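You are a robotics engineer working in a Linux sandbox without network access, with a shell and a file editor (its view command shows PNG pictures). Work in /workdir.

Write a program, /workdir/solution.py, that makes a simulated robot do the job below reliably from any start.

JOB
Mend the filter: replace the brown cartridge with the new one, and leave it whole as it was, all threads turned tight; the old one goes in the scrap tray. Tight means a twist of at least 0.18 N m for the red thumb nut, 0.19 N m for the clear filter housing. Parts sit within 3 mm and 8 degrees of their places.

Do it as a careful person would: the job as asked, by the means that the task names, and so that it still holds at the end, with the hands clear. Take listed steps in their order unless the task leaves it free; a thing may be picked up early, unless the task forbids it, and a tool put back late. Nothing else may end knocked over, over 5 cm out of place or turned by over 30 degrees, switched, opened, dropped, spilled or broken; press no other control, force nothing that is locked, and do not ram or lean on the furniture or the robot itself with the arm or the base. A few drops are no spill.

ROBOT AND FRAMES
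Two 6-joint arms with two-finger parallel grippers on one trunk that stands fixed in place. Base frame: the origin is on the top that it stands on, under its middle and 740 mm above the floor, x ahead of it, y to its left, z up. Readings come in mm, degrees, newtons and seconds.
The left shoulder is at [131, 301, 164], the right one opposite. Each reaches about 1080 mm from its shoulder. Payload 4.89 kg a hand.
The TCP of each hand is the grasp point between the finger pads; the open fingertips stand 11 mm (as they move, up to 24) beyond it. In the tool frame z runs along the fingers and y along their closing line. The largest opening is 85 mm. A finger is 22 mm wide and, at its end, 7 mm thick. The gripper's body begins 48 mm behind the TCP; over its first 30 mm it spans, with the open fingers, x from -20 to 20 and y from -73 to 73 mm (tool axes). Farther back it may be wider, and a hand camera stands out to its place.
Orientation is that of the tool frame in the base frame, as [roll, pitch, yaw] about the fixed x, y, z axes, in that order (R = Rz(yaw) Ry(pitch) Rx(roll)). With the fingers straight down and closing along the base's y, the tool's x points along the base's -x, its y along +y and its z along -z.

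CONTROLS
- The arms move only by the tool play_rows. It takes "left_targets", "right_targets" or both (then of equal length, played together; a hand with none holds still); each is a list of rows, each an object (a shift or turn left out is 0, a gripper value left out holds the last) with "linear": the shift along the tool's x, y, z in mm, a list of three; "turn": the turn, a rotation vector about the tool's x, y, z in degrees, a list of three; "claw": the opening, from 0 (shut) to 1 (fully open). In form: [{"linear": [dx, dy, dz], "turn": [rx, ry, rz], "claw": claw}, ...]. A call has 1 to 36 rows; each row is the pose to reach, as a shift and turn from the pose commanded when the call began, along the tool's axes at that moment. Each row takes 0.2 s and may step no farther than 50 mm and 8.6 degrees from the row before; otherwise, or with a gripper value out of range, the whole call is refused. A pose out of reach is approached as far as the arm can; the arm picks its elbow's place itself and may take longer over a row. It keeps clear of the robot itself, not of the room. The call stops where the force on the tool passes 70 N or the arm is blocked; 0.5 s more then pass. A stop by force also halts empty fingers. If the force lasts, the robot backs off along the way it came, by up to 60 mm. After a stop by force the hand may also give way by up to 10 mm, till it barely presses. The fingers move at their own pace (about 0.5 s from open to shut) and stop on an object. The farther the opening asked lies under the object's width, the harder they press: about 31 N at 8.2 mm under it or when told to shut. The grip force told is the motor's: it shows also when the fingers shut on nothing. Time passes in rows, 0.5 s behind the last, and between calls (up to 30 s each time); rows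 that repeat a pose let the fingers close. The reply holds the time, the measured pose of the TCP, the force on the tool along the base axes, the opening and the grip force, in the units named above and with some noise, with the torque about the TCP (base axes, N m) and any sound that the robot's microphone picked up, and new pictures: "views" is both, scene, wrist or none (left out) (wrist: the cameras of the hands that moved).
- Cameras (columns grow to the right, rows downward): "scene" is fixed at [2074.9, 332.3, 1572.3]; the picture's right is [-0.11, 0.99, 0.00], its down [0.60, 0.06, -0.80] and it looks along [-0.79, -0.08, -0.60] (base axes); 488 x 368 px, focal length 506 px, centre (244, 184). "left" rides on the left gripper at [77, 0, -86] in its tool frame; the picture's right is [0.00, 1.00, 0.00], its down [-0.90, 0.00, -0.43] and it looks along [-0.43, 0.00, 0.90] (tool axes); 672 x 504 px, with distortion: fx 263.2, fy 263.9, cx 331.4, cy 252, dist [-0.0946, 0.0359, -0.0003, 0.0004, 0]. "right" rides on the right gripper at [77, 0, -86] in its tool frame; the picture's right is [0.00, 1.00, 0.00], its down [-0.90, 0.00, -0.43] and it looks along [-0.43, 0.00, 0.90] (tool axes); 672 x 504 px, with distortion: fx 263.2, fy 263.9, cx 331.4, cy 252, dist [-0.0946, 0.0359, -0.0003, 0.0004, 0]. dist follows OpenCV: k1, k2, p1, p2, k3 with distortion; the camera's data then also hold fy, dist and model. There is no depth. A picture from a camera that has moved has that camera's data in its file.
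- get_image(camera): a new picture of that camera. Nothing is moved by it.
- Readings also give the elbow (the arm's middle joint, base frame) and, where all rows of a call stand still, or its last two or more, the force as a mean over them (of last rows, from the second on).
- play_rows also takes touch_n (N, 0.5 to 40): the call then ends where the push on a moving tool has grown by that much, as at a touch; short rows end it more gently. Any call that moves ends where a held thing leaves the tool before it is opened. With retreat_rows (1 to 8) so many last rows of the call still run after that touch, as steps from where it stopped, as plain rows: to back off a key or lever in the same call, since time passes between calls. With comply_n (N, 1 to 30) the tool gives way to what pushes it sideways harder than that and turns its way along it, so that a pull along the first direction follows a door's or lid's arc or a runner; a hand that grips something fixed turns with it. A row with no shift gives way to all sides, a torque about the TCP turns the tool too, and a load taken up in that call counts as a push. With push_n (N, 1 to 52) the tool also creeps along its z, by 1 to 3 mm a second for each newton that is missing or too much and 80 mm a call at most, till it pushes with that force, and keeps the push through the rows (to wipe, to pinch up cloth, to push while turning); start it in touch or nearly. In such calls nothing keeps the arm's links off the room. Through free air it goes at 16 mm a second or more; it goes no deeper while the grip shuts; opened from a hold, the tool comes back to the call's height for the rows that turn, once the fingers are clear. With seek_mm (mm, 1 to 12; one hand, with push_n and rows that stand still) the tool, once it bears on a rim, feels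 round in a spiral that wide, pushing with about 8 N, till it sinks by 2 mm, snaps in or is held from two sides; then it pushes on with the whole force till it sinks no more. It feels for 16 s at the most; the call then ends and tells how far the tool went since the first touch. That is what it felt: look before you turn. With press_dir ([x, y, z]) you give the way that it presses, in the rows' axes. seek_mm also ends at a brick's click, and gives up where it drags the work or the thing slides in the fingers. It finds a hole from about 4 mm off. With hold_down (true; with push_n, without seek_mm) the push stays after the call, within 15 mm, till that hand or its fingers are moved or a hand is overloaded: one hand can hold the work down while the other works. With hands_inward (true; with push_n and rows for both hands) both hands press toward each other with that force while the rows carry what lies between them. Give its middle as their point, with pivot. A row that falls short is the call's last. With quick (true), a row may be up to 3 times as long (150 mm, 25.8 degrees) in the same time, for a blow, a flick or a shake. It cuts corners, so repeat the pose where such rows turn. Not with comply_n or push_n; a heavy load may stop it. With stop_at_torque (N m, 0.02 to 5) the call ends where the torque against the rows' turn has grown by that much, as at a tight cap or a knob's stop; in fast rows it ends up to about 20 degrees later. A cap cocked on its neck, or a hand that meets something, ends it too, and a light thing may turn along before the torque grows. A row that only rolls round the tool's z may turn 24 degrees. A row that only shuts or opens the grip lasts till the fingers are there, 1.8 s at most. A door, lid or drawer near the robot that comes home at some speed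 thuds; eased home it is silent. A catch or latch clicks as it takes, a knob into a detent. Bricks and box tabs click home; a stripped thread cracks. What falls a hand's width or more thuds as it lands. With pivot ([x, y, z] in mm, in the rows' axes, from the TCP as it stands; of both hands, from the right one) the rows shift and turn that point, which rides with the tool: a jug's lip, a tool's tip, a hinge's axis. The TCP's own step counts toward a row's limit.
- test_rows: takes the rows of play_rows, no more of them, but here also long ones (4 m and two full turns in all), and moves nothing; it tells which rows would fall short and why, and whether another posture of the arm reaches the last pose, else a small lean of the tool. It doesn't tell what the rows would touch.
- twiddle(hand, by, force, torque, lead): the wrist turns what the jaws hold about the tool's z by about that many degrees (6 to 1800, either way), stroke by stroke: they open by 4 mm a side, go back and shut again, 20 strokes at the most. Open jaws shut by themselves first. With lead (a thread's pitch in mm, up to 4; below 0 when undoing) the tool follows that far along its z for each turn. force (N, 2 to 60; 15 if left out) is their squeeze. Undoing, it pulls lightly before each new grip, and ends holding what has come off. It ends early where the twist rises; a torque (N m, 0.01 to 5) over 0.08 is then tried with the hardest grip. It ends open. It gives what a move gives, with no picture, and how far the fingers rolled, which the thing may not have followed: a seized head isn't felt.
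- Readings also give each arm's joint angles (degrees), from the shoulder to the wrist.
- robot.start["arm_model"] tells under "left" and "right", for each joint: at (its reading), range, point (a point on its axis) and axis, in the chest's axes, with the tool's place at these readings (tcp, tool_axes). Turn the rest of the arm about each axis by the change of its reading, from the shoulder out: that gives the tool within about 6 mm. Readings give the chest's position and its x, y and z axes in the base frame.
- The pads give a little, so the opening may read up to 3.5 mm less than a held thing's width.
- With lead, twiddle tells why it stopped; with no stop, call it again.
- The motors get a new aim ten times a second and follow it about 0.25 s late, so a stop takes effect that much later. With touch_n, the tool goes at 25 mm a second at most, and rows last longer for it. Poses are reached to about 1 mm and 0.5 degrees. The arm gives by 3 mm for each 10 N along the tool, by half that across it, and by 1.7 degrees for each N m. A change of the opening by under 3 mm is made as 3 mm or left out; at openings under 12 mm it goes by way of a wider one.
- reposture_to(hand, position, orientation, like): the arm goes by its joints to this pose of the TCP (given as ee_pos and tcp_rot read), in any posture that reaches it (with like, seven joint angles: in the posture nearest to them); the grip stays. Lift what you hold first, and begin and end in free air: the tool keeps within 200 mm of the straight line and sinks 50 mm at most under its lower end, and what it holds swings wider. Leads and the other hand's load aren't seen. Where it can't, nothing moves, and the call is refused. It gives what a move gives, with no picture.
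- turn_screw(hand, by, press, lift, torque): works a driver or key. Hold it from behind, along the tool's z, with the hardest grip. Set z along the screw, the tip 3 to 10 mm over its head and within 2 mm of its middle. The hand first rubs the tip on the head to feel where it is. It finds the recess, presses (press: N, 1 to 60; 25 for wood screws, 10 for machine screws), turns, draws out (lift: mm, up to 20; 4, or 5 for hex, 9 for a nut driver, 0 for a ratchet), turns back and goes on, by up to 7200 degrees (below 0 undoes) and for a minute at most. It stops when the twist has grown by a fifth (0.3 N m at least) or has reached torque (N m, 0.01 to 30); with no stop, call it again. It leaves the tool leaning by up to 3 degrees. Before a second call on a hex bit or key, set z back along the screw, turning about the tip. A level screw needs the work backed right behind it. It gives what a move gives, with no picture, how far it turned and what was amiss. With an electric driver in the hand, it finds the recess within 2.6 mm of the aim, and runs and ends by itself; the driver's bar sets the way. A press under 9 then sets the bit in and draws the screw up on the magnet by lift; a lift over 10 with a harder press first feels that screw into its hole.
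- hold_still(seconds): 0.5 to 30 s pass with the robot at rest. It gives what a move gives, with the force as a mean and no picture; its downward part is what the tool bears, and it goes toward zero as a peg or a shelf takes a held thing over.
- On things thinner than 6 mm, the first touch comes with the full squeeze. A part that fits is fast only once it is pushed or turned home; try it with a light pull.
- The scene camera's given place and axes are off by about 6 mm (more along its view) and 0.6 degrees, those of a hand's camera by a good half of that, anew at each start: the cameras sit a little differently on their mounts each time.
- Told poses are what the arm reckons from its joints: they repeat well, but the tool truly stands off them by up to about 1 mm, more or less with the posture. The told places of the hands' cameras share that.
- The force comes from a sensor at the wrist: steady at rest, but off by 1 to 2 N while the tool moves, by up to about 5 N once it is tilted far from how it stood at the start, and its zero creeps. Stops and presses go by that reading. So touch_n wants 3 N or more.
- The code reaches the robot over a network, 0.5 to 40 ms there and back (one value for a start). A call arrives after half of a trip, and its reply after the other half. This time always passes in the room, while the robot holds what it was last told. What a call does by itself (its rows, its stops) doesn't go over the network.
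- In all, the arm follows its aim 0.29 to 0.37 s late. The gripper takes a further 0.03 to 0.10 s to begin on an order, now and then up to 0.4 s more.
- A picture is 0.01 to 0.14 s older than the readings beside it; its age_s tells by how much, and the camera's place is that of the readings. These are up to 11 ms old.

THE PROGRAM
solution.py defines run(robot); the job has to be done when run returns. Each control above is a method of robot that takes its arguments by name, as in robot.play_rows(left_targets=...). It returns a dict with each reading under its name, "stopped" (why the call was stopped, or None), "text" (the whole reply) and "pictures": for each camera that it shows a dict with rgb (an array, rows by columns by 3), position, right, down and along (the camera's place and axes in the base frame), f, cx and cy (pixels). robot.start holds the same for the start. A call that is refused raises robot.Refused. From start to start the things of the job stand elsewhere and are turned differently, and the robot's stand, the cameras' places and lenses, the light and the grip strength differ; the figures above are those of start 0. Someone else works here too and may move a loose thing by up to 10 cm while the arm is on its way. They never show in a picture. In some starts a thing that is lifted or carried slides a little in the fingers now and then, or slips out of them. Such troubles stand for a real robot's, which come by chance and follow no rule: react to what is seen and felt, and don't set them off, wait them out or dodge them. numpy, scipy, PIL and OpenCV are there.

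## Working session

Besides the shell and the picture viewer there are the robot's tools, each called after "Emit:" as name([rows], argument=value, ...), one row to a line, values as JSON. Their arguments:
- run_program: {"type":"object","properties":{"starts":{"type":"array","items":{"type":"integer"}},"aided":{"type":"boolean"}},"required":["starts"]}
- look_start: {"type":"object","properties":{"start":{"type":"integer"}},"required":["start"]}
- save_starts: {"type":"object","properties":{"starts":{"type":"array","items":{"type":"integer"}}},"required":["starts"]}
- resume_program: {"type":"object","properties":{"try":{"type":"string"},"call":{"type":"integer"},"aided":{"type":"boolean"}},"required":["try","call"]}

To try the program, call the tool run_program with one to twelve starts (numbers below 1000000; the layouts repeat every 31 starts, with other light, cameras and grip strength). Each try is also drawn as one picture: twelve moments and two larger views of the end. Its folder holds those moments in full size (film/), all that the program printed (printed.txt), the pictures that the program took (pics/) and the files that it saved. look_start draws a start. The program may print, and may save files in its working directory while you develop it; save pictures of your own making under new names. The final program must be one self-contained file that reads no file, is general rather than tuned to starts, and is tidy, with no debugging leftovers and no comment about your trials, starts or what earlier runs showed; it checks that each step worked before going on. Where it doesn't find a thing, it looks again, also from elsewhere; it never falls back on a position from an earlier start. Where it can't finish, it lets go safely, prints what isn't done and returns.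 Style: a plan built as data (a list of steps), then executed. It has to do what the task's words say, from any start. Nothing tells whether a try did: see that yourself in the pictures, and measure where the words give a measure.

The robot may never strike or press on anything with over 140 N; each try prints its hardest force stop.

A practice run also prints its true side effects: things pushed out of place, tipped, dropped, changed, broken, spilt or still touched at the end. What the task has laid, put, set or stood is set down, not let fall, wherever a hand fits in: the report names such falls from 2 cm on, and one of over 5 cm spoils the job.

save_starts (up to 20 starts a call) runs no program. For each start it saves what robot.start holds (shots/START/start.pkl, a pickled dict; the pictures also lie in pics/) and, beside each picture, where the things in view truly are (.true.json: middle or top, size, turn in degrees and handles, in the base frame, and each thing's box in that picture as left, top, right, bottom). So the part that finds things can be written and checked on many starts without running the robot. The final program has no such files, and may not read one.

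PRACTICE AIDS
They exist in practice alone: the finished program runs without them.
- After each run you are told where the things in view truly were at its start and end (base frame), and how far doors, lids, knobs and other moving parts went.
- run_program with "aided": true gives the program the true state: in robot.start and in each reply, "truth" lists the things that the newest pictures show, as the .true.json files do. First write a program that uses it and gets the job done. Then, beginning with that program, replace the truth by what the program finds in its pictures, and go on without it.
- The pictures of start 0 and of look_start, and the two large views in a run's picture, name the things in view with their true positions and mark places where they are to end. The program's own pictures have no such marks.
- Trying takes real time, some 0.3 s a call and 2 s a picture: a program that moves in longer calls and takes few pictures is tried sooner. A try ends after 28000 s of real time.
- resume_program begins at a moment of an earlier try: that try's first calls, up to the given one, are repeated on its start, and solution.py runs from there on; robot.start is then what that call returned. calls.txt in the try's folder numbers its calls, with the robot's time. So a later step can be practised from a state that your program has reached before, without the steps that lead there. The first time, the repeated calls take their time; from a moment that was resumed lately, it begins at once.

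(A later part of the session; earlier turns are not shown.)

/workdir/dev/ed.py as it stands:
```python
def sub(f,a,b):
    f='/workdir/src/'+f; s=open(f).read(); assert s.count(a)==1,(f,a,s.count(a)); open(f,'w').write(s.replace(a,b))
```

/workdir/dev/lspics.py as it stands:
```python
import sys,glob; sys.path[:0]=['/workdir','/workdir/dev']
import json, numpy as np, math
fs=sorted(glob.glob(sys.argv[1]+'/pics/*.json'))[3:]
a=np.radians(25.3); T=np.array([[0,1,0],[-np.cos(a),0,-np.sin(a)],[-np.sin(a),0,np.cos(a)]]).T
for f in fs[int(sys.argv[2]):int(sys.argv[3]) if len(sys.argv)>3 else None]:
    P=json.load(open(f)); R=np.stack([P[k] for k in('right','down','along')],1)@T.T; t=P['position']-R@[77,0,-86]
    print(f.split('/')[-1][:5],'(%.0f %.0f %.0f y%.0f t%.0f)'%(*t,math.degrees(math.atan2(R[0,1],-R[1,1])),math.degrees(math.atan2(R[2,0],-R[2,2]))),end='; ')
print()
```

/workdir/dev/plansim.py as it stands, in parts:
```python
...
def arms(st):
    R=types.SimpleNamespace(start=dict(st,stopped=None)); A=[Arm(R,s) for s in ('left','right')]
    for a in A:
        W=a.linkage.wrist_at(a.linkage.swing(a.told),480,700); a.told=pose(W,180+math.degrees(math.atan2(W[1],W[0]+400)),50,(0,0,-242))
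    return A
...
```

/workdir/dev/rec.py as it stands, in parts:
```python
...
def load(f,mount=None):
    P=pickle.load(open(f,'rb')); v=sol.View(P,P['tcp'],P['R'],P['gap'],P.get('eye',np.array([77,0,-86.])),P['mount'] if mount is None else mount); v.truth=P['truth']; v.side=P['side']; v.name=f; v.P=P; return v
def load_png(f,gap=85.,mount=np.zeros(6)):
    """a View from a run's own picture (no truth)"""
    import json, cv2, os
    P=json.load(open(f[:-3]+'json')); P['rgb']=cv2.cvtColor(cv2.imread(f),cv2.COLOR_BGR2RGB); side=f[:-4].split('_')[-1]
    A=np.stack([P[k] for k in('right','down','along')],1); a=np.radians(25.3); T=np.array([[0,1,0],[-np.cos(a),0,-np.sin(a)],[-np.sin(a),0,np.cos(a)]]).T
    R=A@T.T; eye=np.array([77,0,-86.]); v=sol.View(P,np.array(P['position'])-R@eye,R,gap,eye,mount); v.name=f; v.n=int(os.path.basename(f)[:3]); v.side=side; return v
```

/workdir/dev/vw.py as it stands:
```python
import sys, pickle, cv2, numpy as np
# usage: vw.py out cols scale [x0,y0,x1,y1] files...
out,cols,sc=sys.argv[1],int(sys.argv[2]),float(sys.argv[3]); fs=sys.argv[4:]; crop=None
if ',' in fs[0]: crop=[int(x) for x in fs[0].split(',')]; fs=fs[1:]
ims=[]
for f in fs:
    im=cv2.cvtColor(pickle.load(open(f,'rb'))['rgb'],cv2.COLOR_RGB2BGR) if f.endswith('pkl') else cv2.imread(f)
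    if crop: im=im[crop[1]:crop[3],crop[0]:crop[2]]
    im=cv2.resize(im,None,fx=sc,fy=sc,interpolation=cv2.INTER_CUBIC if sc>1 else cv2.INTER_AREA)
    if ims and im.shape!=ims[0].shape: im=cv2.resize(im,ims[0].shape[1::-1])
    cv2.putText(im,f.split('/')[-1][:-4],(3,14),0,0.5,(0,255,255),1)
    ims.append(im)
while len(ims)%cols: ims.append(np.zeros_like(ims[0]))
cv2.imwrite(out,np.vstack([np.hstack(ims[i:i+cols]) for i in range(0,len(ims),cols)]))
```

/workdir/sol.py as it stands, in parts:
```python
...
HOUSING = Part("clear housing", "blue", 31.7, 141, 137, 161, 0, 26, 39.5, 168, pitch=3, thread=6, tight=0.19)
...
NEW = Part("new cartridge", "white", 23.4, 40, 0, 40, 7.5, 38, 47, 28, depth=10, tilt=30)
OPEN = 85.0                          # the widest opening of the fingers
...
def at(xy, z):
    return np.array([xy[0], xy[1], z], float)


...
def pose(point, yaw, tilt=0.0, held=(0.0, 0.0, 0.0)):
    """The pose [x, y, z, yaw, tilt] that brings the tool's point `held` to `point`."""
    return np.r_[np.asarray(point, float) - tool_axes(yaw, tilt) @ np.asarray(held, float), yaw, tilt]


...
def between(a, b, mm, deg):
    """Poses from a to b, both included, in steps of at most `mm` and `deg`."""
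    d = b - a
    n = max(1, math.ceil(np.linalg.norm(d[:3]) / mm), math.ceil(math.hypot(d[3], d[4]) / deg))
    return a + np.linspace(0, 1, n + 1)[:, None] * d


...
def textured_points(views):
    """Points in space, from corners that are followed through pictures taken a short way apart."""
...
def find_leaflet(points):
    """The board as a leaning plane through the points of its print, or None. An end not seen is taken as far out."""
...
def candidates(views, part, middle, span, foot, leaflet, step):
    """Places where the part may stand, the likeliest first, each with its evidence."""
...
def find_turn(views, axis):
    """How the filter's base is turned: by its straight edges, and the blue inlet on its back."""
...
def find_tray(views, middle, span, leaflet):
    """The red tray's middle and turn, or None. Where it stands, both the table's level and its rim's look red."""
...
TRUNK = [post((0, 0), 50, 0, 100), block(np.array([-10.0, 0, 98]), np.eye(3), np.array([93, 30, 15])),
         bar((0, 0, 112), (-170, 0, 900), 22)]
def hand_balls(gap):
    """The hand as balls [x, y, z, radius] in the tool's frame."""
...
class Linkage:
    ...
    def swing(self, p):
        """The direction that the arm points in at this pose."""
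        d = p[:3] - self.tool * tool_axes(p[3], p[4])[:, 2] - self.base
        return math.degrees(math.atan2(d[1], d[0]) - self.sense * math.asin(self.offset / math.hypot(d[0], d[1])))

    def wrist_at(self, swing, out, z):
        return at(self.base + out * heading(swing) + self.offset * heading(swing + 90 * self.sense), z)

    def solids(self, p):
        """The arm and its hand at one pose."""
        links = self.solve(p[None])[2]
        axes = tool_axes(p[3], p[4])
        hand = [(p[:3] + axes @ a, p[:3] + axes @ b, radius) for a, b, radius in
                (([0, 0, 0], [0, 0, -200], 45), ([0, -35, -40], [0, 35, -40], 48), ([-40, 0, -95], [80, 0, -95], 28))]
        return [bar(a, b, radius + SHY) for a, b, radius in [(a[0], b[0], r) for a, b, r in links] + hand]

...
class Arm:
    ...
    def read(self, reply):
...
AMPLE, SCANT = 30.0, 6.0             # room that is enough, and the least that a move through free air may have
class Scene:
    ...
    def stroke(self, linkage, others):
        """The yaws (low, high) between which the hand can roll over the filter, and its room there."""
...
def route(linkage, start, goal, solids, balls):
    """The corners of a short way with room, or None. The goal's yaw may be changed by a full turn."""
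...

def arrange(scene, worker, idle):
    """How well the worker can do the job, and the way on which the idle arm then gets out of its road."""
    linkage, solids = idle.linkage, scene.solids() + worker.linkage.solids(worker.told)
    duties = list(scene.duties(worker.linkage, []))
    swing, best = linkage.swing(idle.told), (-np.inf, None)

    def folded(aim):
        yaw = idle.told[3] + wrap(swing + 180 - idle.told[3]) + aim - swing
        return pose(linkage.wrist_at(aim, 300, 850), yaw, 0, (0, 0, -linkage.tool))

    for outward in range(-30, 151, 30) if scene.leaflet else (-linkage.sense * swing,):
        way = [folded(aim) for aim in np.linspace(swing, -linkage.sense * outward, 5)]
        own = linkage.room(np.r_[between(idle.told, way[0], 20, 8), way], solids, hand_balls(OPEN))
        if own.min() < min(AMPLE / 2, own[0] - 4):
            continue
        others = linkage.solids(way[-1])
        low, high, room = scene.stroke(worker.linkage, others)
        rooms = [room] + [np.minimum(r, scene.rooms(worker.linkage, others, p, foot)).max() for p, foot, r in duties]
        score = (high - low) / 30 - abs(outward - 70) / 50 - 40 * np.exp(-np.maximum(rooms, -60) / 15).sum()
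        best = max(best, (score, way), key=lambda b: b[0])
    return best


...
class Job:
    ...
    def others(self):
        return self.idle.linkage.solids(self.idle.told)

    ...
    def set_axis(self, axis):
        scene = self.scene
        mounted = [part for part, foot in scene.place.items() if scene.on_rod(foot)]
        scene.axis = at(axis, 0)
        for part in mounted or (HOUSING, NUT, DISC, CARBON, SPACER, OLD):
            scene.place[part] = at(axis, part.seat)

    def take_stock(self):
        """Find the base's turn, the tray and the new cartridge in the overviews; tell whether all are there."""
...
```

Emit:
run_program(starts=[311,312,313,314,315,316,317,318,319,320])

```text
start 311: the program ran to its end; ended at 899 s after 451 calls; force stops 0; side effects: none; picture: runs/029_start311/film.png
truly, at the start (base frame, mm): new cartridge middle [29.0, -255.0, 20.0], turned -132.0 degrees; black carbon block middle [85.0, -85.0, 108.0], turned 45.0 degrees; teal pressure disc middle [85.0, -85.0, 132.0], turned 45.0 degrees; clear filter housing middle [85.0, -85.0, 107.0], turned 45.0 degrees; brown cartridge middle [85.0, -85.0, 58.0], turned 45.0 degrees; filter scrap top [344.0, 70.0, 4.0], turned 81.0 degrees; scrap tray middle [344.0, 70.0, 18.0], turned 81.0 degrees
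truly, at the end (base frame, mm): new cartridge middle [86.0, -85.0, 58.0], turned 79.0 degrees; black carbon block middle [85.0, -85.0, 108.0], turned -135.0 degrees; teal pressure disc middle [86.0, -84.0, 132.0], turned -104.0 degrees; clear filter housing middle [85.0, -85.0, 107.0], turned 55.0 degrees; brown cartridge middle [343.0, 70.0, 24.0], turned 75.0 degrees; filter scrap top [344.0, 70.0, 4.0], turned 81.0 degrees
Done: look round
Done: measure the leaflet
Done: choose the working arm
Done: measure the filter
Done: unscrew the housing and set it aside
Done: measure the nut
Done: unscrew the nut and set it aside
Done: set the disc aside
Done: set the carbon block aside
Done: set the spacer aside
Done: put the brown cartridge in the scrap tray
Done: put the new cartridge on
Done: put the spacer back
Done: put the carbon block back
Done: put the disc back
Done: screw the nut on tight
Done: screw the housing on tight
Done: take the hand away

start 312: the program ran to its end; ended at 918 s after 455 calls; force stops 0; side effects: none; picture: runs/029_start312/film.png
truly, at the start (base frame, mm): new cartridge middle [20.0, -170.0, 20.0], turned -133.0 degrees; blue spacer ring middle [156.0, -14.0, 83.0], turned 45.0 degrees; black carbon block middle [156.0, -14.0, 108.0], turned 45.0 degrees; teal pressure disc middle [156.0, -14.0, 132.0], turned 45.0 degrees; clear filter housing middle [156.0, -14.0, 107.0], turned 45.0 degrees; brown cartridge middle [156.0, -14.0, 58.0], turned 45.0 degrees; filter scrap top [322.0, 137.0, 4.0], turned 57.0 degrees; scrap tray middle [322.0, 137.0, 18.0], turned 57.0 degrees
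truly, at the end (base frame, mm): new cartridge middle [156.0, -13.0, 58.0], turned -3.0 degrees; blue spacer ring middle [156.0, -14.0, 83.0], turned 115.0 degrees; black carbon block middle [156.0, -13.0, 108.0], turned 30.0 degrees; teal pressure disc middle [156.0, -14.0, 132.0], turned 25.0 degrees; clear filter housing middle [156.0, -14.0, 107.0], turned -134.0 degrees; brown cartridge middle [321.0, 141.0, 24.0], turned 65.0 degrees; filter scrap top [322.0, 137.0, 4.0], turned 57.0 degrees
Done: look round
Done: measure the leaflet
Done: choose the working arm
Done: measure the filter
Done: unscrew the housing and set it aside
Done: measure the nut
Done: unscrew the nut and set it aside
Done: set the disc aside
Done: set the carbon block aside
Done: set the spacer aside
Done: put the brown cartridge in the scrap tray
Done: put the new cartridge on
Done: put the spacer back
Done: put the carbon block back
Done: put the disc back
Done: screw the nut on tight
Done: screw the housing on tight
Done: take the hand away

start 313: the program ran to its end; ended at 44 s after 29 calls; force stops 0; side effects: none; picture: runs/029_start313/film.png
truly, at the start (base frame, mm): new cartridge middle [323.0, -72.0, 20.0], turned 74.0 degrees; blue spacer ring middle [226.0, -14.0, 83.0], turned 45.0 degrees; black carbon block middle [226.0, -14.0, 108.0], turned 45.0 degrees; teal pressure disc middle [226.0, -14.0, 132.0], turned 45.0 degrees; clear filter housing middle [226.0, -14.0, 107.0], turned 45.0 degrees; brown cartridge middle [226.0, -14.0, 58.0], turned 45.0 degrees; filter scrap top [490.0, 179.0, 4.0], turned 68.0 degrees; scrap tray middle [490.0, 179.0, 18.0], turned 68.0 degrees
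truly, at the end (base frame, mm): new cartridge middle [323.0, -72.0, 20.0], turned 74.0 degrees; blue spacer ring middle [226.0, -14.0, 83.0], turned 45.0 degrees; black carbon block middle [226.0, -14.0, 108.0], turned 45.0 degrees; teal pressure disc middle [226.0, -14.0, 132.0], turned 45.0 degrees; clear filter housing middle [226.0, -14.0, 107.0], turned 45.0 degrees; brown cartridge middle [226.0, -14.0, 58.0], turned 45.0 degrees; filter scrap top [490.0, 179.0, 4.0], turned 68.0 degrees
Done: look round
Done: measure the leaflet
Done: choose the working arm
Trouble: the hand has no room to look at the filter.
Trouble: the hand has no room to look at the filter.
Trouble: the hand has no room to look at the filter.
Trouble: the hand has no room to look at the filter.
Trouble: the hand has no room to look at the filter.
Trouble: the hand has no room to look at the filter.
Stopped: it did not work in 6 attempts.
Not done: measure the filter; unscrew the housing and set it aside; measure the nut; unscrew the nut and set it aside; set the disc aside; set the carbon block aside; set the spacer aside; put the brown cartridge in the scrap tray; put the new cartridge on; put the spacer back; put the carbon block back; put the disc back; screw the nut on tight; screw the housing on tight; take the hand away.

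start 314: the program ran to its end; ended at 892 s after 463 calls; force stops 0; side effects: none; picture: runs/029_start314/film.png
truly, at the start (base frame, mm): new cartridge middle [176.0, 291.0, 20.0], turned 60.0 degrees; clear filter housing middle [230.0, 0.0, 107.0], turned -90.0 degrees; filter scrap top [133.0, -225.0, 4.0], turned -108.0 degrees; leaflet middle [478.0, 237.0, 133.0], turned -85.0 degrees
truly, at the end (base frame, mm): new cartridge middle [230.0, 0.0, 58.0], turned -170.0 degrees; blue spacer ring middle [230.0, -1.0, 83.0], turned 51.0 degrees; black carbon block middle [229.0, 0.0, 108.0], turned -40.0 degrees; teal pressure disc middle [230.0, -1.0, 132.0], turned -161.0 degrees; clear filter housing middle [230.0, 0.0, 107.0], turned -82.0 degrees; brown cartridge middle [130.0, -225.0, 24.0], turned 149.0 degrees; filter scrap top [133.0, -225.0, 4.0], turned -108.0 degrees
Done: look round
Done: measure the leaflet
Done: choose the working arm
Done: measure the filter
Done: unscrew the housing and set it aside
Done: measure the nut
Done: unscrew the nut and set it aside
Done: set the disc aside
Done: set the carbon block aside
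Done: set the spacer aside
Done: put the brown cartridge in the scrap tray
Trouble: the fingers did not close on the new cartridge.
Done: put the new cartridge on
Done: put the spacer back
Done: put the carbon block back
Done: put the disc back
Done: screw the nut on tight
Done: screw the housing on tight
Done: take the hand away

start 315: the program ran to its end; ended at 945 s after 461 calls; force stops 0; side effects: none; picture: runs/029_start315/film.png
truly, at the start (base frame, mm): new cartridge middle [92.0, -209.0, 20.0], turned 22.0 degrees; blue spacer ring middle [50.0, -120.0, 83.0], turned 45.0 degrees; black carbon block middle [50.0, -120.0, 108.0], turned 45.0 degrees; teal pressure disc middle [50.0, -120.0, 132.0], turned 45.0 degrees; red thumb nut middle [50.0, -120.0, 145.0], turned 45.0 degrees; clear filter housing middle [50.0, -120.0, 107.0], turned 45.0 degrees; brown cartridge middle [50.0, -120.0, 58.0], turned 45.0 degrees; filter scrap top [235.0, 127.0, 4.0], turned 70.0 degrees
truly, at the end (base frame, mm): new cartridge middle [50.0, -120.0, 58.0], turned 62.0 degrees; blue spacer ring middle [49.0, -120.0, 83.0], turned -35.0 degrees; black carbon block middle [50.0, -120.0, 108.0], turned 46.0 degrees; teal pressure disc middle [49.0, -119.0, 132.0], turned 25.0 degrees; red thumb nut middle [50.0, -120.0, 145.0], turned -135.0 degrees; clear filter housing middle [50.0, -120.0, 107.0], turned -121.0 degrees; brown cartridge middle [234.0, 125.0, 24.0], turned 26.0 degrees; filter scrap top [235.0, 127.0, 4.0], turned 70.0 degrees
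Done: look round
Done: measure the leaflet
Done: choose the working arm
Done: measure the filter
Done: unscrew the housing and set it aside
Done: measure the nut
Done: unscrew the nut and set it aside
Done: set the disc aside
Done: set the carbon block aside
Done: set the spacer aside
Done: put the brown cartridge in the scrap tray
Done: put the new cartridge on
Done: put the spacer back
Done: put the carbon block back
Done: put the disc back
Done: screw the nut on tight
Done: screw the housing on tight
Done: take the hand away

start 316: the program ran to its end; ended at 878 s after 448 calls; force stops 0; side effects: none; picture: runs/029_start316/film.png
truly, at the start (base frame, mm): new cartridge middle [260.0, 219.0, 20.0], turned -27.0 degrees; blue spacer ring middle [180.0, 50.0, 83.0], turned -90.0 degrees; black carbon block middle [180.0, 50.0, 108.0], turned -90.0 degrees; teal pressure disc middle [180.0, 50.0, 132.0], turned -90.0 degrees; red thumb nut middle [180.0, 50.0, 145.0], turned -90.0 degrees; clear filter housing middle [180.0, 50.0, 107.0], turned -90.0 degrees; brown cartridge middle [180.0, 50.0, 58.0], turned -90.0 degrees; filter scrap top [178.0, -180.0, 4.0], turned -122.0 degrees; leaflet middle [487.0, 346.0, 133.0], turned -77.0 degrees
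truly, at the end (base frame, mm): new cartridge middle [180.0, 50.0, 58.0], turned 3.0 degrees; blue spacer ring middle [180.0, 50.0, 83.0], turned -115.0 degrees; black carbon block middle [180.0, 49.0, 108.0], turned 46.0 degrees; teal pressure disc middle [180.0, 50.0, 132.0], turned -79.0 degrees; red thumb nut middle [180.0, 50.0, 145.0], turned -8.0 degrees; clear filter housing middle [180.0, 50.0, 107.0], turned -83.0 degrees; brown cartridge middle [181.0, -182.0, 24.0], turned 180.0 degrees; filter scrap top [178.0, -180.0, 4.0], turned -122.0 degrees
Done: look round
Done: measure the leaflet
Done: choose the working arm
Done: measure the filter
Done: unscrew the housing and set it aside
Done: measure the nut
Done: unscrew the nut and set it aside
Done: set the disc aside
Done: set the carbon block aside
Done: set the spacer aside
Done: put the brown cartridge in the scrap tray
Done: put the new cartridge on
Done: put the spacer back
Done: put the carbon block back
Done: put the disc back
Done: screw the nut on tight
Done: screw the housing on tight
Done: take the hand away

start 317: the program ran to its end; ended at 873 s after 455 calls; force stops 0; side effects: none; picture: runs/029_start317/film.png
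truly, at the start (base frame, mm): new cartridge middle [193.0, -243.0, 20.0], turned 78.0 degrees; black carbon block middle [120.0, -120.0, 108.0], turned 45.0 degrees; teal pressure disc middle [120.0, -120.0, 132.0], turned 45.0 degrees; clear filter housing middle [120.0, -120.0, 107.0], turned 45.0 degrees; brown cartridge middle [120.0, -120.0, 58.0], turned 45.0 degrees; filter scrap top [385.0, 103.0, 4.0], turned 80.0 degrees; scrap tray middle [385.0, 103.0, 18.0], turned 80.0 degrees
truly, at the end (base frame, mm): new cartridge middle [120.0, -121.0, 58.0], turned -21.0 degrees; blue spacer ring middle [121.0, -120.0, 83.0], turned 36.0 degrees; black carbon block middle [121.0, -120.0, 108.0], turned 38.0 degrees; teal pressure disc middle [120.0, -120.0, 132.0], turned -130.0 degrees; clear filter housing middle [120.0, -120.0, 107.0], turned -126.0 degrees; brown cartridge middle [386.0, 102.0, 24.0], turned 162.0 degrees; filter scrap top [385.0, 103.0, 4.0], turned 80.0 degrees
Done: look round
Done: measure the leaflet
Done: choose the working arm
Done: measure the filter
Done: unscrew the housing and set it aside
Done: measure the nut
Done: unscrew the nut and set it aside
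Done: set the disc aside
Done: set the carbon block aside
Done: set the spacer aside
Done: put the brown cartridge in the scrap tray
Done: put the new cartridge on
Done: put the spacer back
Done: put the carbon block back
Done: put the disc back
Done: screw the nut on tight
Done: screw the housing on tight
Done: take the hand away

start 318: the program ran to its end; ended at 973 s after 487 calls; force stops 0; side effects: none; picture: runs/029_start318/film.png
truly, at the start (base frame, mm): new cartridge middle [315.0, 107.0, 20.0], turned -12.0 degrees; blue spacer ring middle [230.0, 100.0, 83.0], turned -90.0 degrees; black carbon block middle [230.0, 100.0, 108.0], turned -90.0 degrees; teal pressure disc middle [230.0, 100.0, 132.0], turned -90.0 degrees; red thumb nut middle [230.0, 100.0, 145.0], turned -90.0 degrees; clear filter housing middle [230.0, 100.0, 107.0], turned -90.0 degrees; brown cartridge middle [230.0, 100.0, 58.0], turned -90.0 degrees; leaflet middle [523.0, 174.0, 133.0], turned -111.0 degrees
truly, at the end (base frame, mm): new cartridge middle [230.0, 101.0, 58.0], turned 79.0 degrees; blue spacer ring middle [230.0, 100.0, 83.0], turned -90.0 degrees; black carbon block middle [230.0, 99.0, 108.0], turned -89.0 degrees; teal pressure disc middle [230.0, 99.0, 132.0], turned -90.0 degrees; red thumb nut middle [230.0, 100.0, 145.0], turned 62.0 degrees; clear filter housing middle [230.0, 100.0, 107.0], turned 97.0 degrees; brown cartridge middle [127.0, -234.0, 24.0], turned -5.0 degrees; filter scrap top [130.0, -233.0, 4.0], turned -89.0 degrees
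Done: look round
Done: measure the leaflet
Done: choose the working arm
Done: measure the filter
Done: unscrew the housing and set it aside
Done: measure the nut
Done: unscrew the nut and set it aside
Done: set the disc aside
Done: set the carbon block aside
Done: set the spacer aside
Trouble: the brown cartridge did not come to stand.
Trouble: the brown cartridge did not come to stand.
Done: put the brown cartridge in the scrap tray
Done: put the new cartridge on
Done: put the spacer back
Done: put the carbon block back
Done: put the disc back
Done: screw the nut on tight
Done: screw the housing on tight
Done: take the hand away

start 319: the program ran to its end; ended at 888 s after 456 calls; force stops 0; side effects: none; picture: runs/029_start319/film.png
truly, at the start (base frame, mm): new cartridge middle [212.0, -94.0, 20.0], turned -22.0 degrees; blue spacer ring middle [226.0, 57.0, 83.0], turned 45.0 degrees; black carbon block middle [226.0, 57.0, 108.0], turned 45.0 degrees; teal pressure disc middle [226.0, 57.0, 132.0], turned 45.0 degrees; clear filter housing middle [226.0, 57.0, 107.0], turned 45.0 degrees; brown cartridge middle [226.0, 57.0, 58.0], turned 45.0 degrees; filter scrap top [409.0, 239.0, 4.0], turned 22.0 degrees
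truly, at the end (base frame, mm): new cartridge middle [227.0, 56.0, 58.0], turned -52.0 degrees; blue spacer ring middle [227.0, 57.0, 83.0], turned 75.0 degrees; black carbon block middle [226.0, 57.0, 108.0], turned 46.0 degrees; teal pressure disc middle [227.0, 57.0, 132.0], turned 95.0 degrees; clear filter housing middle [226.0, 57.0, 107.0], turned -136.0 degrees; brown cartridge middle [410.0, 239.0, 24.0], turned 56.0 degrees; filter scrap top [409.0, 239.0, 4.0], turned 22.0 degrees
Done: look round
Done: measure the leaflet
Done: choose the working arm
Done: measure the filter
Done: unscrew the housing and set it aside
Done: measure the nut
Done: unscrew the nut and set it aside
Done: set the disc aside
Done: set the carbon block aside
Done: set the spacer aside
Done: put the brown cartridge in the scrap tray
Done: put the new cartridge on
Done: put the spacer back
Done: put the carbon block back
Trouble: the fingers did not close on the teal disc.
Done: put the disc back
Done: screw the nut on tight
Done: screw the housing on tight
Done: take the hand away

start 320: the program ran to its end; ended at 946 s after 494 calls; force stops 0; side effects: none; picture: runs/029_start320/film.png
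truly, at the start (base frame, mm): new cartridge middle [96.0, -32.0, 20.0], turned 111.0 degrees; blue spacer ring middle [120.0, -120.0, 83.0], turned 45.0 degrees; black carbon block middle [120.0, -120.0, 108.0], turned 45.0 degrees; teal pressure disc middle [120.0, -120.0, 132.0], turned 45.0 degrees; red thumb nut middle [120.0, -120.0, 145.0], turned 45.0 degrees; clear filter housing middle [120.0, -120.0, 107.0], turned 45.0 degrees; brown cartridge middle [120.0, -120.0, 58.0], turned 45.0 degrees; filter scrap top [255.0, 63.0, 4.0], turned 70.0 degrees
truly, at the end (base frame, mm): new cartridge middle [120.0, -121.0, 58.0], turned 51.0 degrees; blue spacer ring middle [120.0, -121.0, 83.0], turned 45.0 degrees; black carbon block middle [120.0, -121.0, 108.0], turned 45.0 degrees; teal pressure disc middle [121.0, -120.0, 132.0], turned 45.0 degrees; red thumb nut middle [120.0, -120.0, 145.0], turned -165.0 degrees; clear filter housing middle [120.0, -120.0, 107.0], turned -138.0 degrees; brown cartridge middle [256.0, 62.0, 24.0], turned 105.0 degrees; filter scrap top [255.0, 63.0, 4.0], turned 70.0 degrees
Done: look round
Done: measure the leaflet
Done: choose the working arm
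Done: measure the filter
Done: unscrew the housing and set it aside
Done: measure the nut
Done: unscrew the nut and set it aside
Done: set the disc aside
Done: set the carbon block aside
Done: set the spacer aside
Done: put the brown cartridge in the scrap tray
Trouble: the new cartridge is not where it was.
Done: put the new cartridge on
Done: put the spacer back
Done: put the carbon block back
Done: put the disc back
Done: screw the nut on tight
Done: screw the housing on tight
Done: take the hand away
```

```bash
cd /workdir; python3 dev/lspics.py runs/029_start313 0; cat > /tmp/t1.py <<'E'
import sys,glob,pickle; sys.path[:0]=['/workdir','/workdir/dev']
import rec
from sol import *
np.set_printoptions(precision=0,suppress=True,linewidth=200)
V=[rec.load_png(f) for f in sorted(glob.glob('runs/029_start313/pics/*.png'))[3:]]
P=[]
for i in range(0,len(V),3):
    p=textured_points(V[i:i+3]); P+=list(p[np.min([s(p) for s in TRUNK],0)>10]); L=find_leaflet(P)
    print(i,len(p),L and (L.front+96.5*L.axes[:,1],round(L.yaw),round(L.half),L.sure))
W=[v for i,v in enumerate(V) if i%3!=1]
print(candidates(W,HOUSING,(250,0),600,HOUSING.seat,L,2.5)); print(find_turn(W,np.array([226,-14,0.])),find_tray(W,np.array([226,-14,0.]),500,L),candidates(W,NEW,(226,-14),400,0,L,1.6))
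E
OMP_NUM_THREADS=1 python3 /tmp/t1.py; cut -d' ' -f2,4 runs/029_start313/calls.txt | tail -8 | tr '\n' ';'
```

```text
002_l (492 207 460 y-167 t5); 004_l (443 215 460 y-167 t5); 006_l (413 219 505 y-167 t5); 009_l (333 169 545 y-167 t50); 011_l (283 177 545 y-167 t50); 014_l (253 182 590 y-167 t50); 016_r (519 -275 461 y163 t5); 018_r (469 -276 460 y163 t5); 021_r (439 -276 506 y163 t5); 023_r (363 -228 545 y163 t50); 025_r (311 -229 546 y163 t50); 028_r (282 -228 591 y163 t50); 
0 19 None
3 394 (array([-197.,   94.,    0.]), 40, 223, np.True_)
6 44 (array([-197.,   94.,    0.]), 40, 223, np.True_)
9 355 (array([-198.,   93.,    0.]), 41, 222, np.True_)
[(array([222., -10.,  26.]), 2.003147602081299)]
44 (array([486., 181.,   0.]), 70) [(array([317., -68.,   0.]), 4.222163677215576), (array([55., 40.,  0.]), 0.12982282042503357), (array([149.,   5.,   0.]), 0.11576463282108307)]
21.9 get_image;23.5 play_rows;23.6 get_image;37.7 play_rows;39.4 play_rows;41.0 play_rows;42.7 play_rows;44.4 play_rows;
```

```bash
cd /workdir; python3 dev/vw.py /tmp/o.png 2 0.9 runs/029_start313/film/00_*.png runs/029_start313/film/11_*.png
```

```text
(no output)
```

View /tmp/o.png

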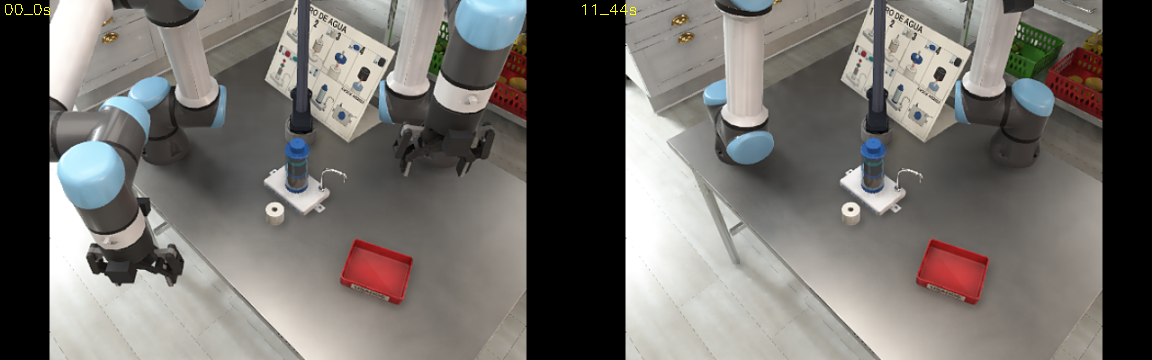

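```bash
cd /workdir; cat >> /tmp/t1.py <<'E'
import types
st=pickle.load(open('shots/3/start.pkl','rb')); J=Job(types.SimpleNamespace(start=dict(st,stopped=None)))
S=J.scene; S.leaflet=L; J.views=W; J.set_axis(np.array([222,-10,0.])); J.take_stock()
l,r=J.arms; l.told=np.array([252,183,590,193,50.]); r.told=np.array([281,-228,590,163,50.])
o=[arrange(S,w,i) for w,i in (J.arms,J.arms[::-1])]; print([x[0] for x in o])
r.told=o[0][1][-1]; J.arm,J.idle=l,r; print(r.told)
low,high,room=S.stroke(l.linkage,J.others()); print(low,high,room)
solids=S.solids()+J.others(); balls=hand_balls(70); mid=(low+high)/2
for yaw,tilt,z in ((high, 0, 330), (mid, 20, 370), (low, 0, 330), (low, 0, 235), (mid, 25, 250),(mid, 0, 235), (high, 0, 235)):
    g=pose(at(S.axis,z),yaw,tilt); rs=[l.linkage.room(g[None],[s],balls)[0] for s in solids]
    print(g,round(min(rs)),np.argmin(rs),route(l.linkage,l.told,g,solids,balls) is not None)
rs=[l.linkage.room(l.told[None],[s],balls)[0] for s in solids]; print('start',np.array(rs))
pickle.dump((L.front,L.yaw,L.half),open('/tmp/L313.pkl','wb'))
E
OMP_NUM_THREADS=1 python3 /tmp/t1.py | tail -12
```

```text
44 (array([486., 181.,   0.]), 70) [(array([317., -68.,   0.]), 4.222163677215576), (array([55., 40.,  0.]), 0.12982282042503357), (array([149.,   5.,   0.]), 0.11576463282108307)]
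[np.float64(-63.24395656411487), -inf]
[ 326. -613.  608.  120.    0.]
0.0 180.0 22.21073764977882
[222. -10. 330. 180.   0.] 27 3 False
[222. -10. 370.  90.  20.] 23 3 False
[222. -10. 330.   0.   0.] 27 3 False
[222. -10. 235.   0.   0.] 26 3 False
[222. -10. 250.  90.  25.] 19 3 False
[222. -10. 235.  90.   0.] 26 3 False
[222. -10. 235. 180.   0.] 26 3 False
start [71. 71. 71.  6. 71. 71. 71. 71. 71. 71. 71. 71. 71. 71. 71. 71. 71. 71. 71. 71. 71. 71. 71. 71. 71. 71. 71. 71. 71. 71. 71. 71. 71.]
```

```bash
cd /workdir; python3 - <<'E'
s=open('src/e_scene.py').read()
a=s.index('def arrange(')
s=s[:a]+'''def retreat(arm, swing, solids):
    """The corners of a way on which the arm folds up and points toward `swing`, or None if it has no room for that."""
    linkage, swings = arm.linkage, np.linspace(arm.linkage.swing(arm.told), swing, 6)
    for reaches in ([300] * 6, [480] * 4 + [400, 300]):
        way = np.array([linkage.aloft(aim, out) for aim, out in zip(swings, reaches)])
        way[:, 3] += 360 * round((arm.told[3] - way[0, 3]) / 360)
        poses = np.concatenate([between(a, b, 20, 8) for a, b in zip([arm.told, *way], way)])
        rooms = linkage.room(poses, solids, hand_balls(OPEN))
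        if rooms.min() > min(AMPLE / 2, rooms[0] - 4):
            return way
    return None


def arrange(scene, worker, idle):
    """How well the worker can do the job, and the way on which the idle arm then gets out of its road."""
    linkage, solids = worker.linkage, scene.solids()
    duties = list(scene.duties(linkage, []))
    swings = [linkage.swing(worker.told)] + [linkage.swing(pose(foot, 0)) for _, foot, _ in duties]
    sweep = np.array([linkage.aloft(swing, 480) for swing in np.linspace(min(swings), max(swings), 20)])
    passages = linkage.room(sweep, scene.leaflet.solids() if scene.leaflet else [], hand_balls(OPEN))
    pinch = max(min(AMPLE / 2, passages[0], passages[-1]) - passages.min(), 0)
    best = (-np.inf, None)
    for outward in range(-30, 151, 30) if scene.leaflet else (-idle.linkage.sense * idle.linkage.swing(idle.told),):
        way = retreat(idle, -idle.linkage.sense * outward, solids + linkage.solids(worker.told))
        if way is not None:
            others = idle.linkage.solids(way[-1])
            low, high, room = scene.stroke(linkage, others)
            rooms = [room] + [np.minimum(r, scene.rooms(linkage, others, p, foot)).max() for p, foot, r in duties]
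            cramp = 40 * np.exp(-np.maximum(rooms, -60) / 15).sum() + 10 * pinch
            best = max(best, ((high - low) / 30 - abs(outward - 70) / 50 - cramp, way), key=lambda b: b[0])
    return best
'''
open('src/e_scene.py','w').write(s)
import sys; sys.path.insert(0,'/workdir/dev')
from ed import sub
sub('c_room.py','''    def solids(self, p):
        """The arm and its hand''','''    def aloft(self, swing, out):
        """The pose with the hand hanging high over the table, `out` from the shoulder toward `swing`."""
        return pose(self.wrist_at(swing, out, 1030 - 0.6 * out), swing + 180, 0, (0, 0, -self.tool))

    def solids(self, p):
        """The arm and its hand''')
E
python3 dev/build.py; cat > dev/leafs.py <<'E'
"""measured leaflet of each layout, from the survey pictures of earlier runs -> dev/leafs.json"""
import sys,glob,json,re; sys.path[:0]=['/workdir','/workdir/dev']
import rec
from sol import *
out={}
for d in sorted(glob.glob('runs/0*_start*'))[::-1]:
    s=int(d.split('start')[1])%31
    if s in out or int(d[5:8])<19 or int(d[5:8]) in (23,26,27): continue
    fs=sorted(glob.glob(d+'/pics/*.png'))[3:33]
    V=[rec.load_png(f) for f in fs if 'scene' not in f]; P=[]
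    for i in range(0,len(V)-2,3):
        if min(v.tcp[2] for v in V[i:i+3])<440: break
        p=textured_points(V[i:i+3]); P+=list(p[np.min([t(p) for t in TRUNK],0)>10])
    L=find_leaflet(P)
    if L and L.sure: out[s]=[*L.front[:2].round(),round(L.yaw),round(L.half)]
json.dump(out,open('dev/leafs.json','w')); print(sorted(set(range(31))-set(out))); print({k:[int(x) for x in out[k]] for k in sorted(out)})
E
OMP_NUM_THREADS=1 python3 dev/leafs.py
```

```text
[13, 19, 20]
{0: [-148, -7, 39, 226], 1: [-231, -122, 45, 224], 2: [-202, 35, 44, 223], 3: [-135, 20, 41, 222], 4: [398, 232, 274, 224], 5: [-204, -190, 63, 227], 6: [403, 332, 283, 221], 7: [-259, -243, 29, 234], 8: [441, 206, 249, 222], 9: [-125, 7, 44, 234], 10: [-200, -234, 50, 237], 11: [375, 243, 262, 224], 12: [-317, -280, 35, 219], 14: [-84, 80, 53, 224], 15: [272, 285, 291, 223], 16: [-286, -94, 34, 218], 17: [361, 399, 263, 229], 18: [-95, -178, 95, 213], 21: [-190, -26, 35, 219], 22: [426, 412, 285, 224], 23: [-276, -223, 25, 222], 24: [238, -191, 133, 221], 25: [296, 348, 273, 228], 26: [-147, 39, 39, 229], 27: [389, 348, 258, 229], 28: [343, -320, 126, 224], 29: [375, 313, 278, 223], 30: [420, 286, 257, 224]}
```

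```bash
cd /workdir; ls; wc -l sol.py src/*.py; cat dev/plansim.py
```

```text
__pycache__
dev
keep
pics
runs
shots
sol.py
solution.py
src
start0
  1628 sol.py
   102 src/0_head.py
    53 src/a_geom.py
   110 src/b1_view.py
   312 src/b2_find.py
   137 src/c_room.py
    93 src/d_arm.py
   257 src/e_scene.py
   512 src/f_job.py
    36 src/g_plan.py
  3240 total
"""offline test of the planner on the true layouts"""
import sys; sys.path[:0]=['/workdir','/workdir/dev']
import pickle, glob, json, numpy as np, time, types
from sol import *
if __name__=="__main__": np.set_printoptions(precision=0,suppress=True,linewidth=200)
LEAF={16:(-262,-22,39),0:(-208,59,39),1:(-312,-62,44),5:(-290,-150,64),18:(-187,-184,95),26:(-204,106,38)}
def layout(s):
    st=pickle.load(open(f'shots/{s}/start.pkl','rb')); T={}
    for c in ('scene','left','right'):
        for th in json.load(open(f'shots/{s}/pics/000_{c}.true.json'))['things']: T[th['name']]=th
    S=Scene(); h=T['clear filter housing']; S.axis=at(h['centre'],0); S.turn=h['yaw']; A=flat_axes(S.turn)
    for p in (HOUSING,NUT,DISC,CARBON,SPACER,OLD): S.place[p]=at(S.axis,p.seat)
    S.place[NEW]=at(T['new cartridge']['centre'],0)
    t=T.get('filter scrap'); S.tray=(at(t['top'],0),t['yaw']) if t else (S.axis+A@[280,-80,0],S.turn)
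    if 'leaflet' in T: L=(*T['leaflet']['centre'][:2],T['leaflet']['yaw'])
    elif s in LEAF: L=LEAF[s]
    else: L=(*(S.axis+A@[-290,300,0])[:2],S.turn)
    S.leaflet=Leaflet(at(L,0)-96.5*heading(L[2]+90),L[2],225,True)
    return st,S
def arms(st):
    R=types.SimpleNamespace(start=dict(st,stopped=None)); A=[Arm(R,s) for s in ('left','right')]
    for a in A:
        W=a.linkage.wrist_at(a.linkage.swing(a.told),480,700); a.told=pose(W,180+math.degrees(math.atan2(W[1],W[0]+400)),50,(0,0,-242))
    return A
if __name__=='__main__':
  import sol,os; sol.SHY=float(os.environ.get('SHY',sol.SHY))
  for s in map(int,sys.argv[1:]):
    t0=time.time(); st,S=layout(s); A=arms(st)
    opts=[(arrange(S,w,i),w,i) for w,i in (A,A[::-1])]
    (sc,way),w,i=max(opts,key=lambda o:o[0][0]); sw=i.linkage.swing(i.told); i.told=way[-1]; others=i.linkage.solids(i.told)
    print(s,w.side,np.array([o[0][0] for o in opts]),'idle swing %.0f->%.0f'%(sw,i.linkage.swing(i.told)),'stroke',np.array(S.stroke(w.linkage,others)),end=' ')
    del S.place[HOUSING]
    for p in (HOUSING,NUT,DISC,CARBON,SPACER):
        S.place.pop(p,None)
        try: S.place[p]=S.spot(w.linkage,others,p,p,[]); print((S.place[p]-S.axis)[:2],end='')
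        except Trouble as e: print('NOSPOT',end='')
    print(' rooms',np.array([r.max() for p,f,r in S.duties(w.linkage,others)]),'%.0fs'%(time.time()-t0))
```

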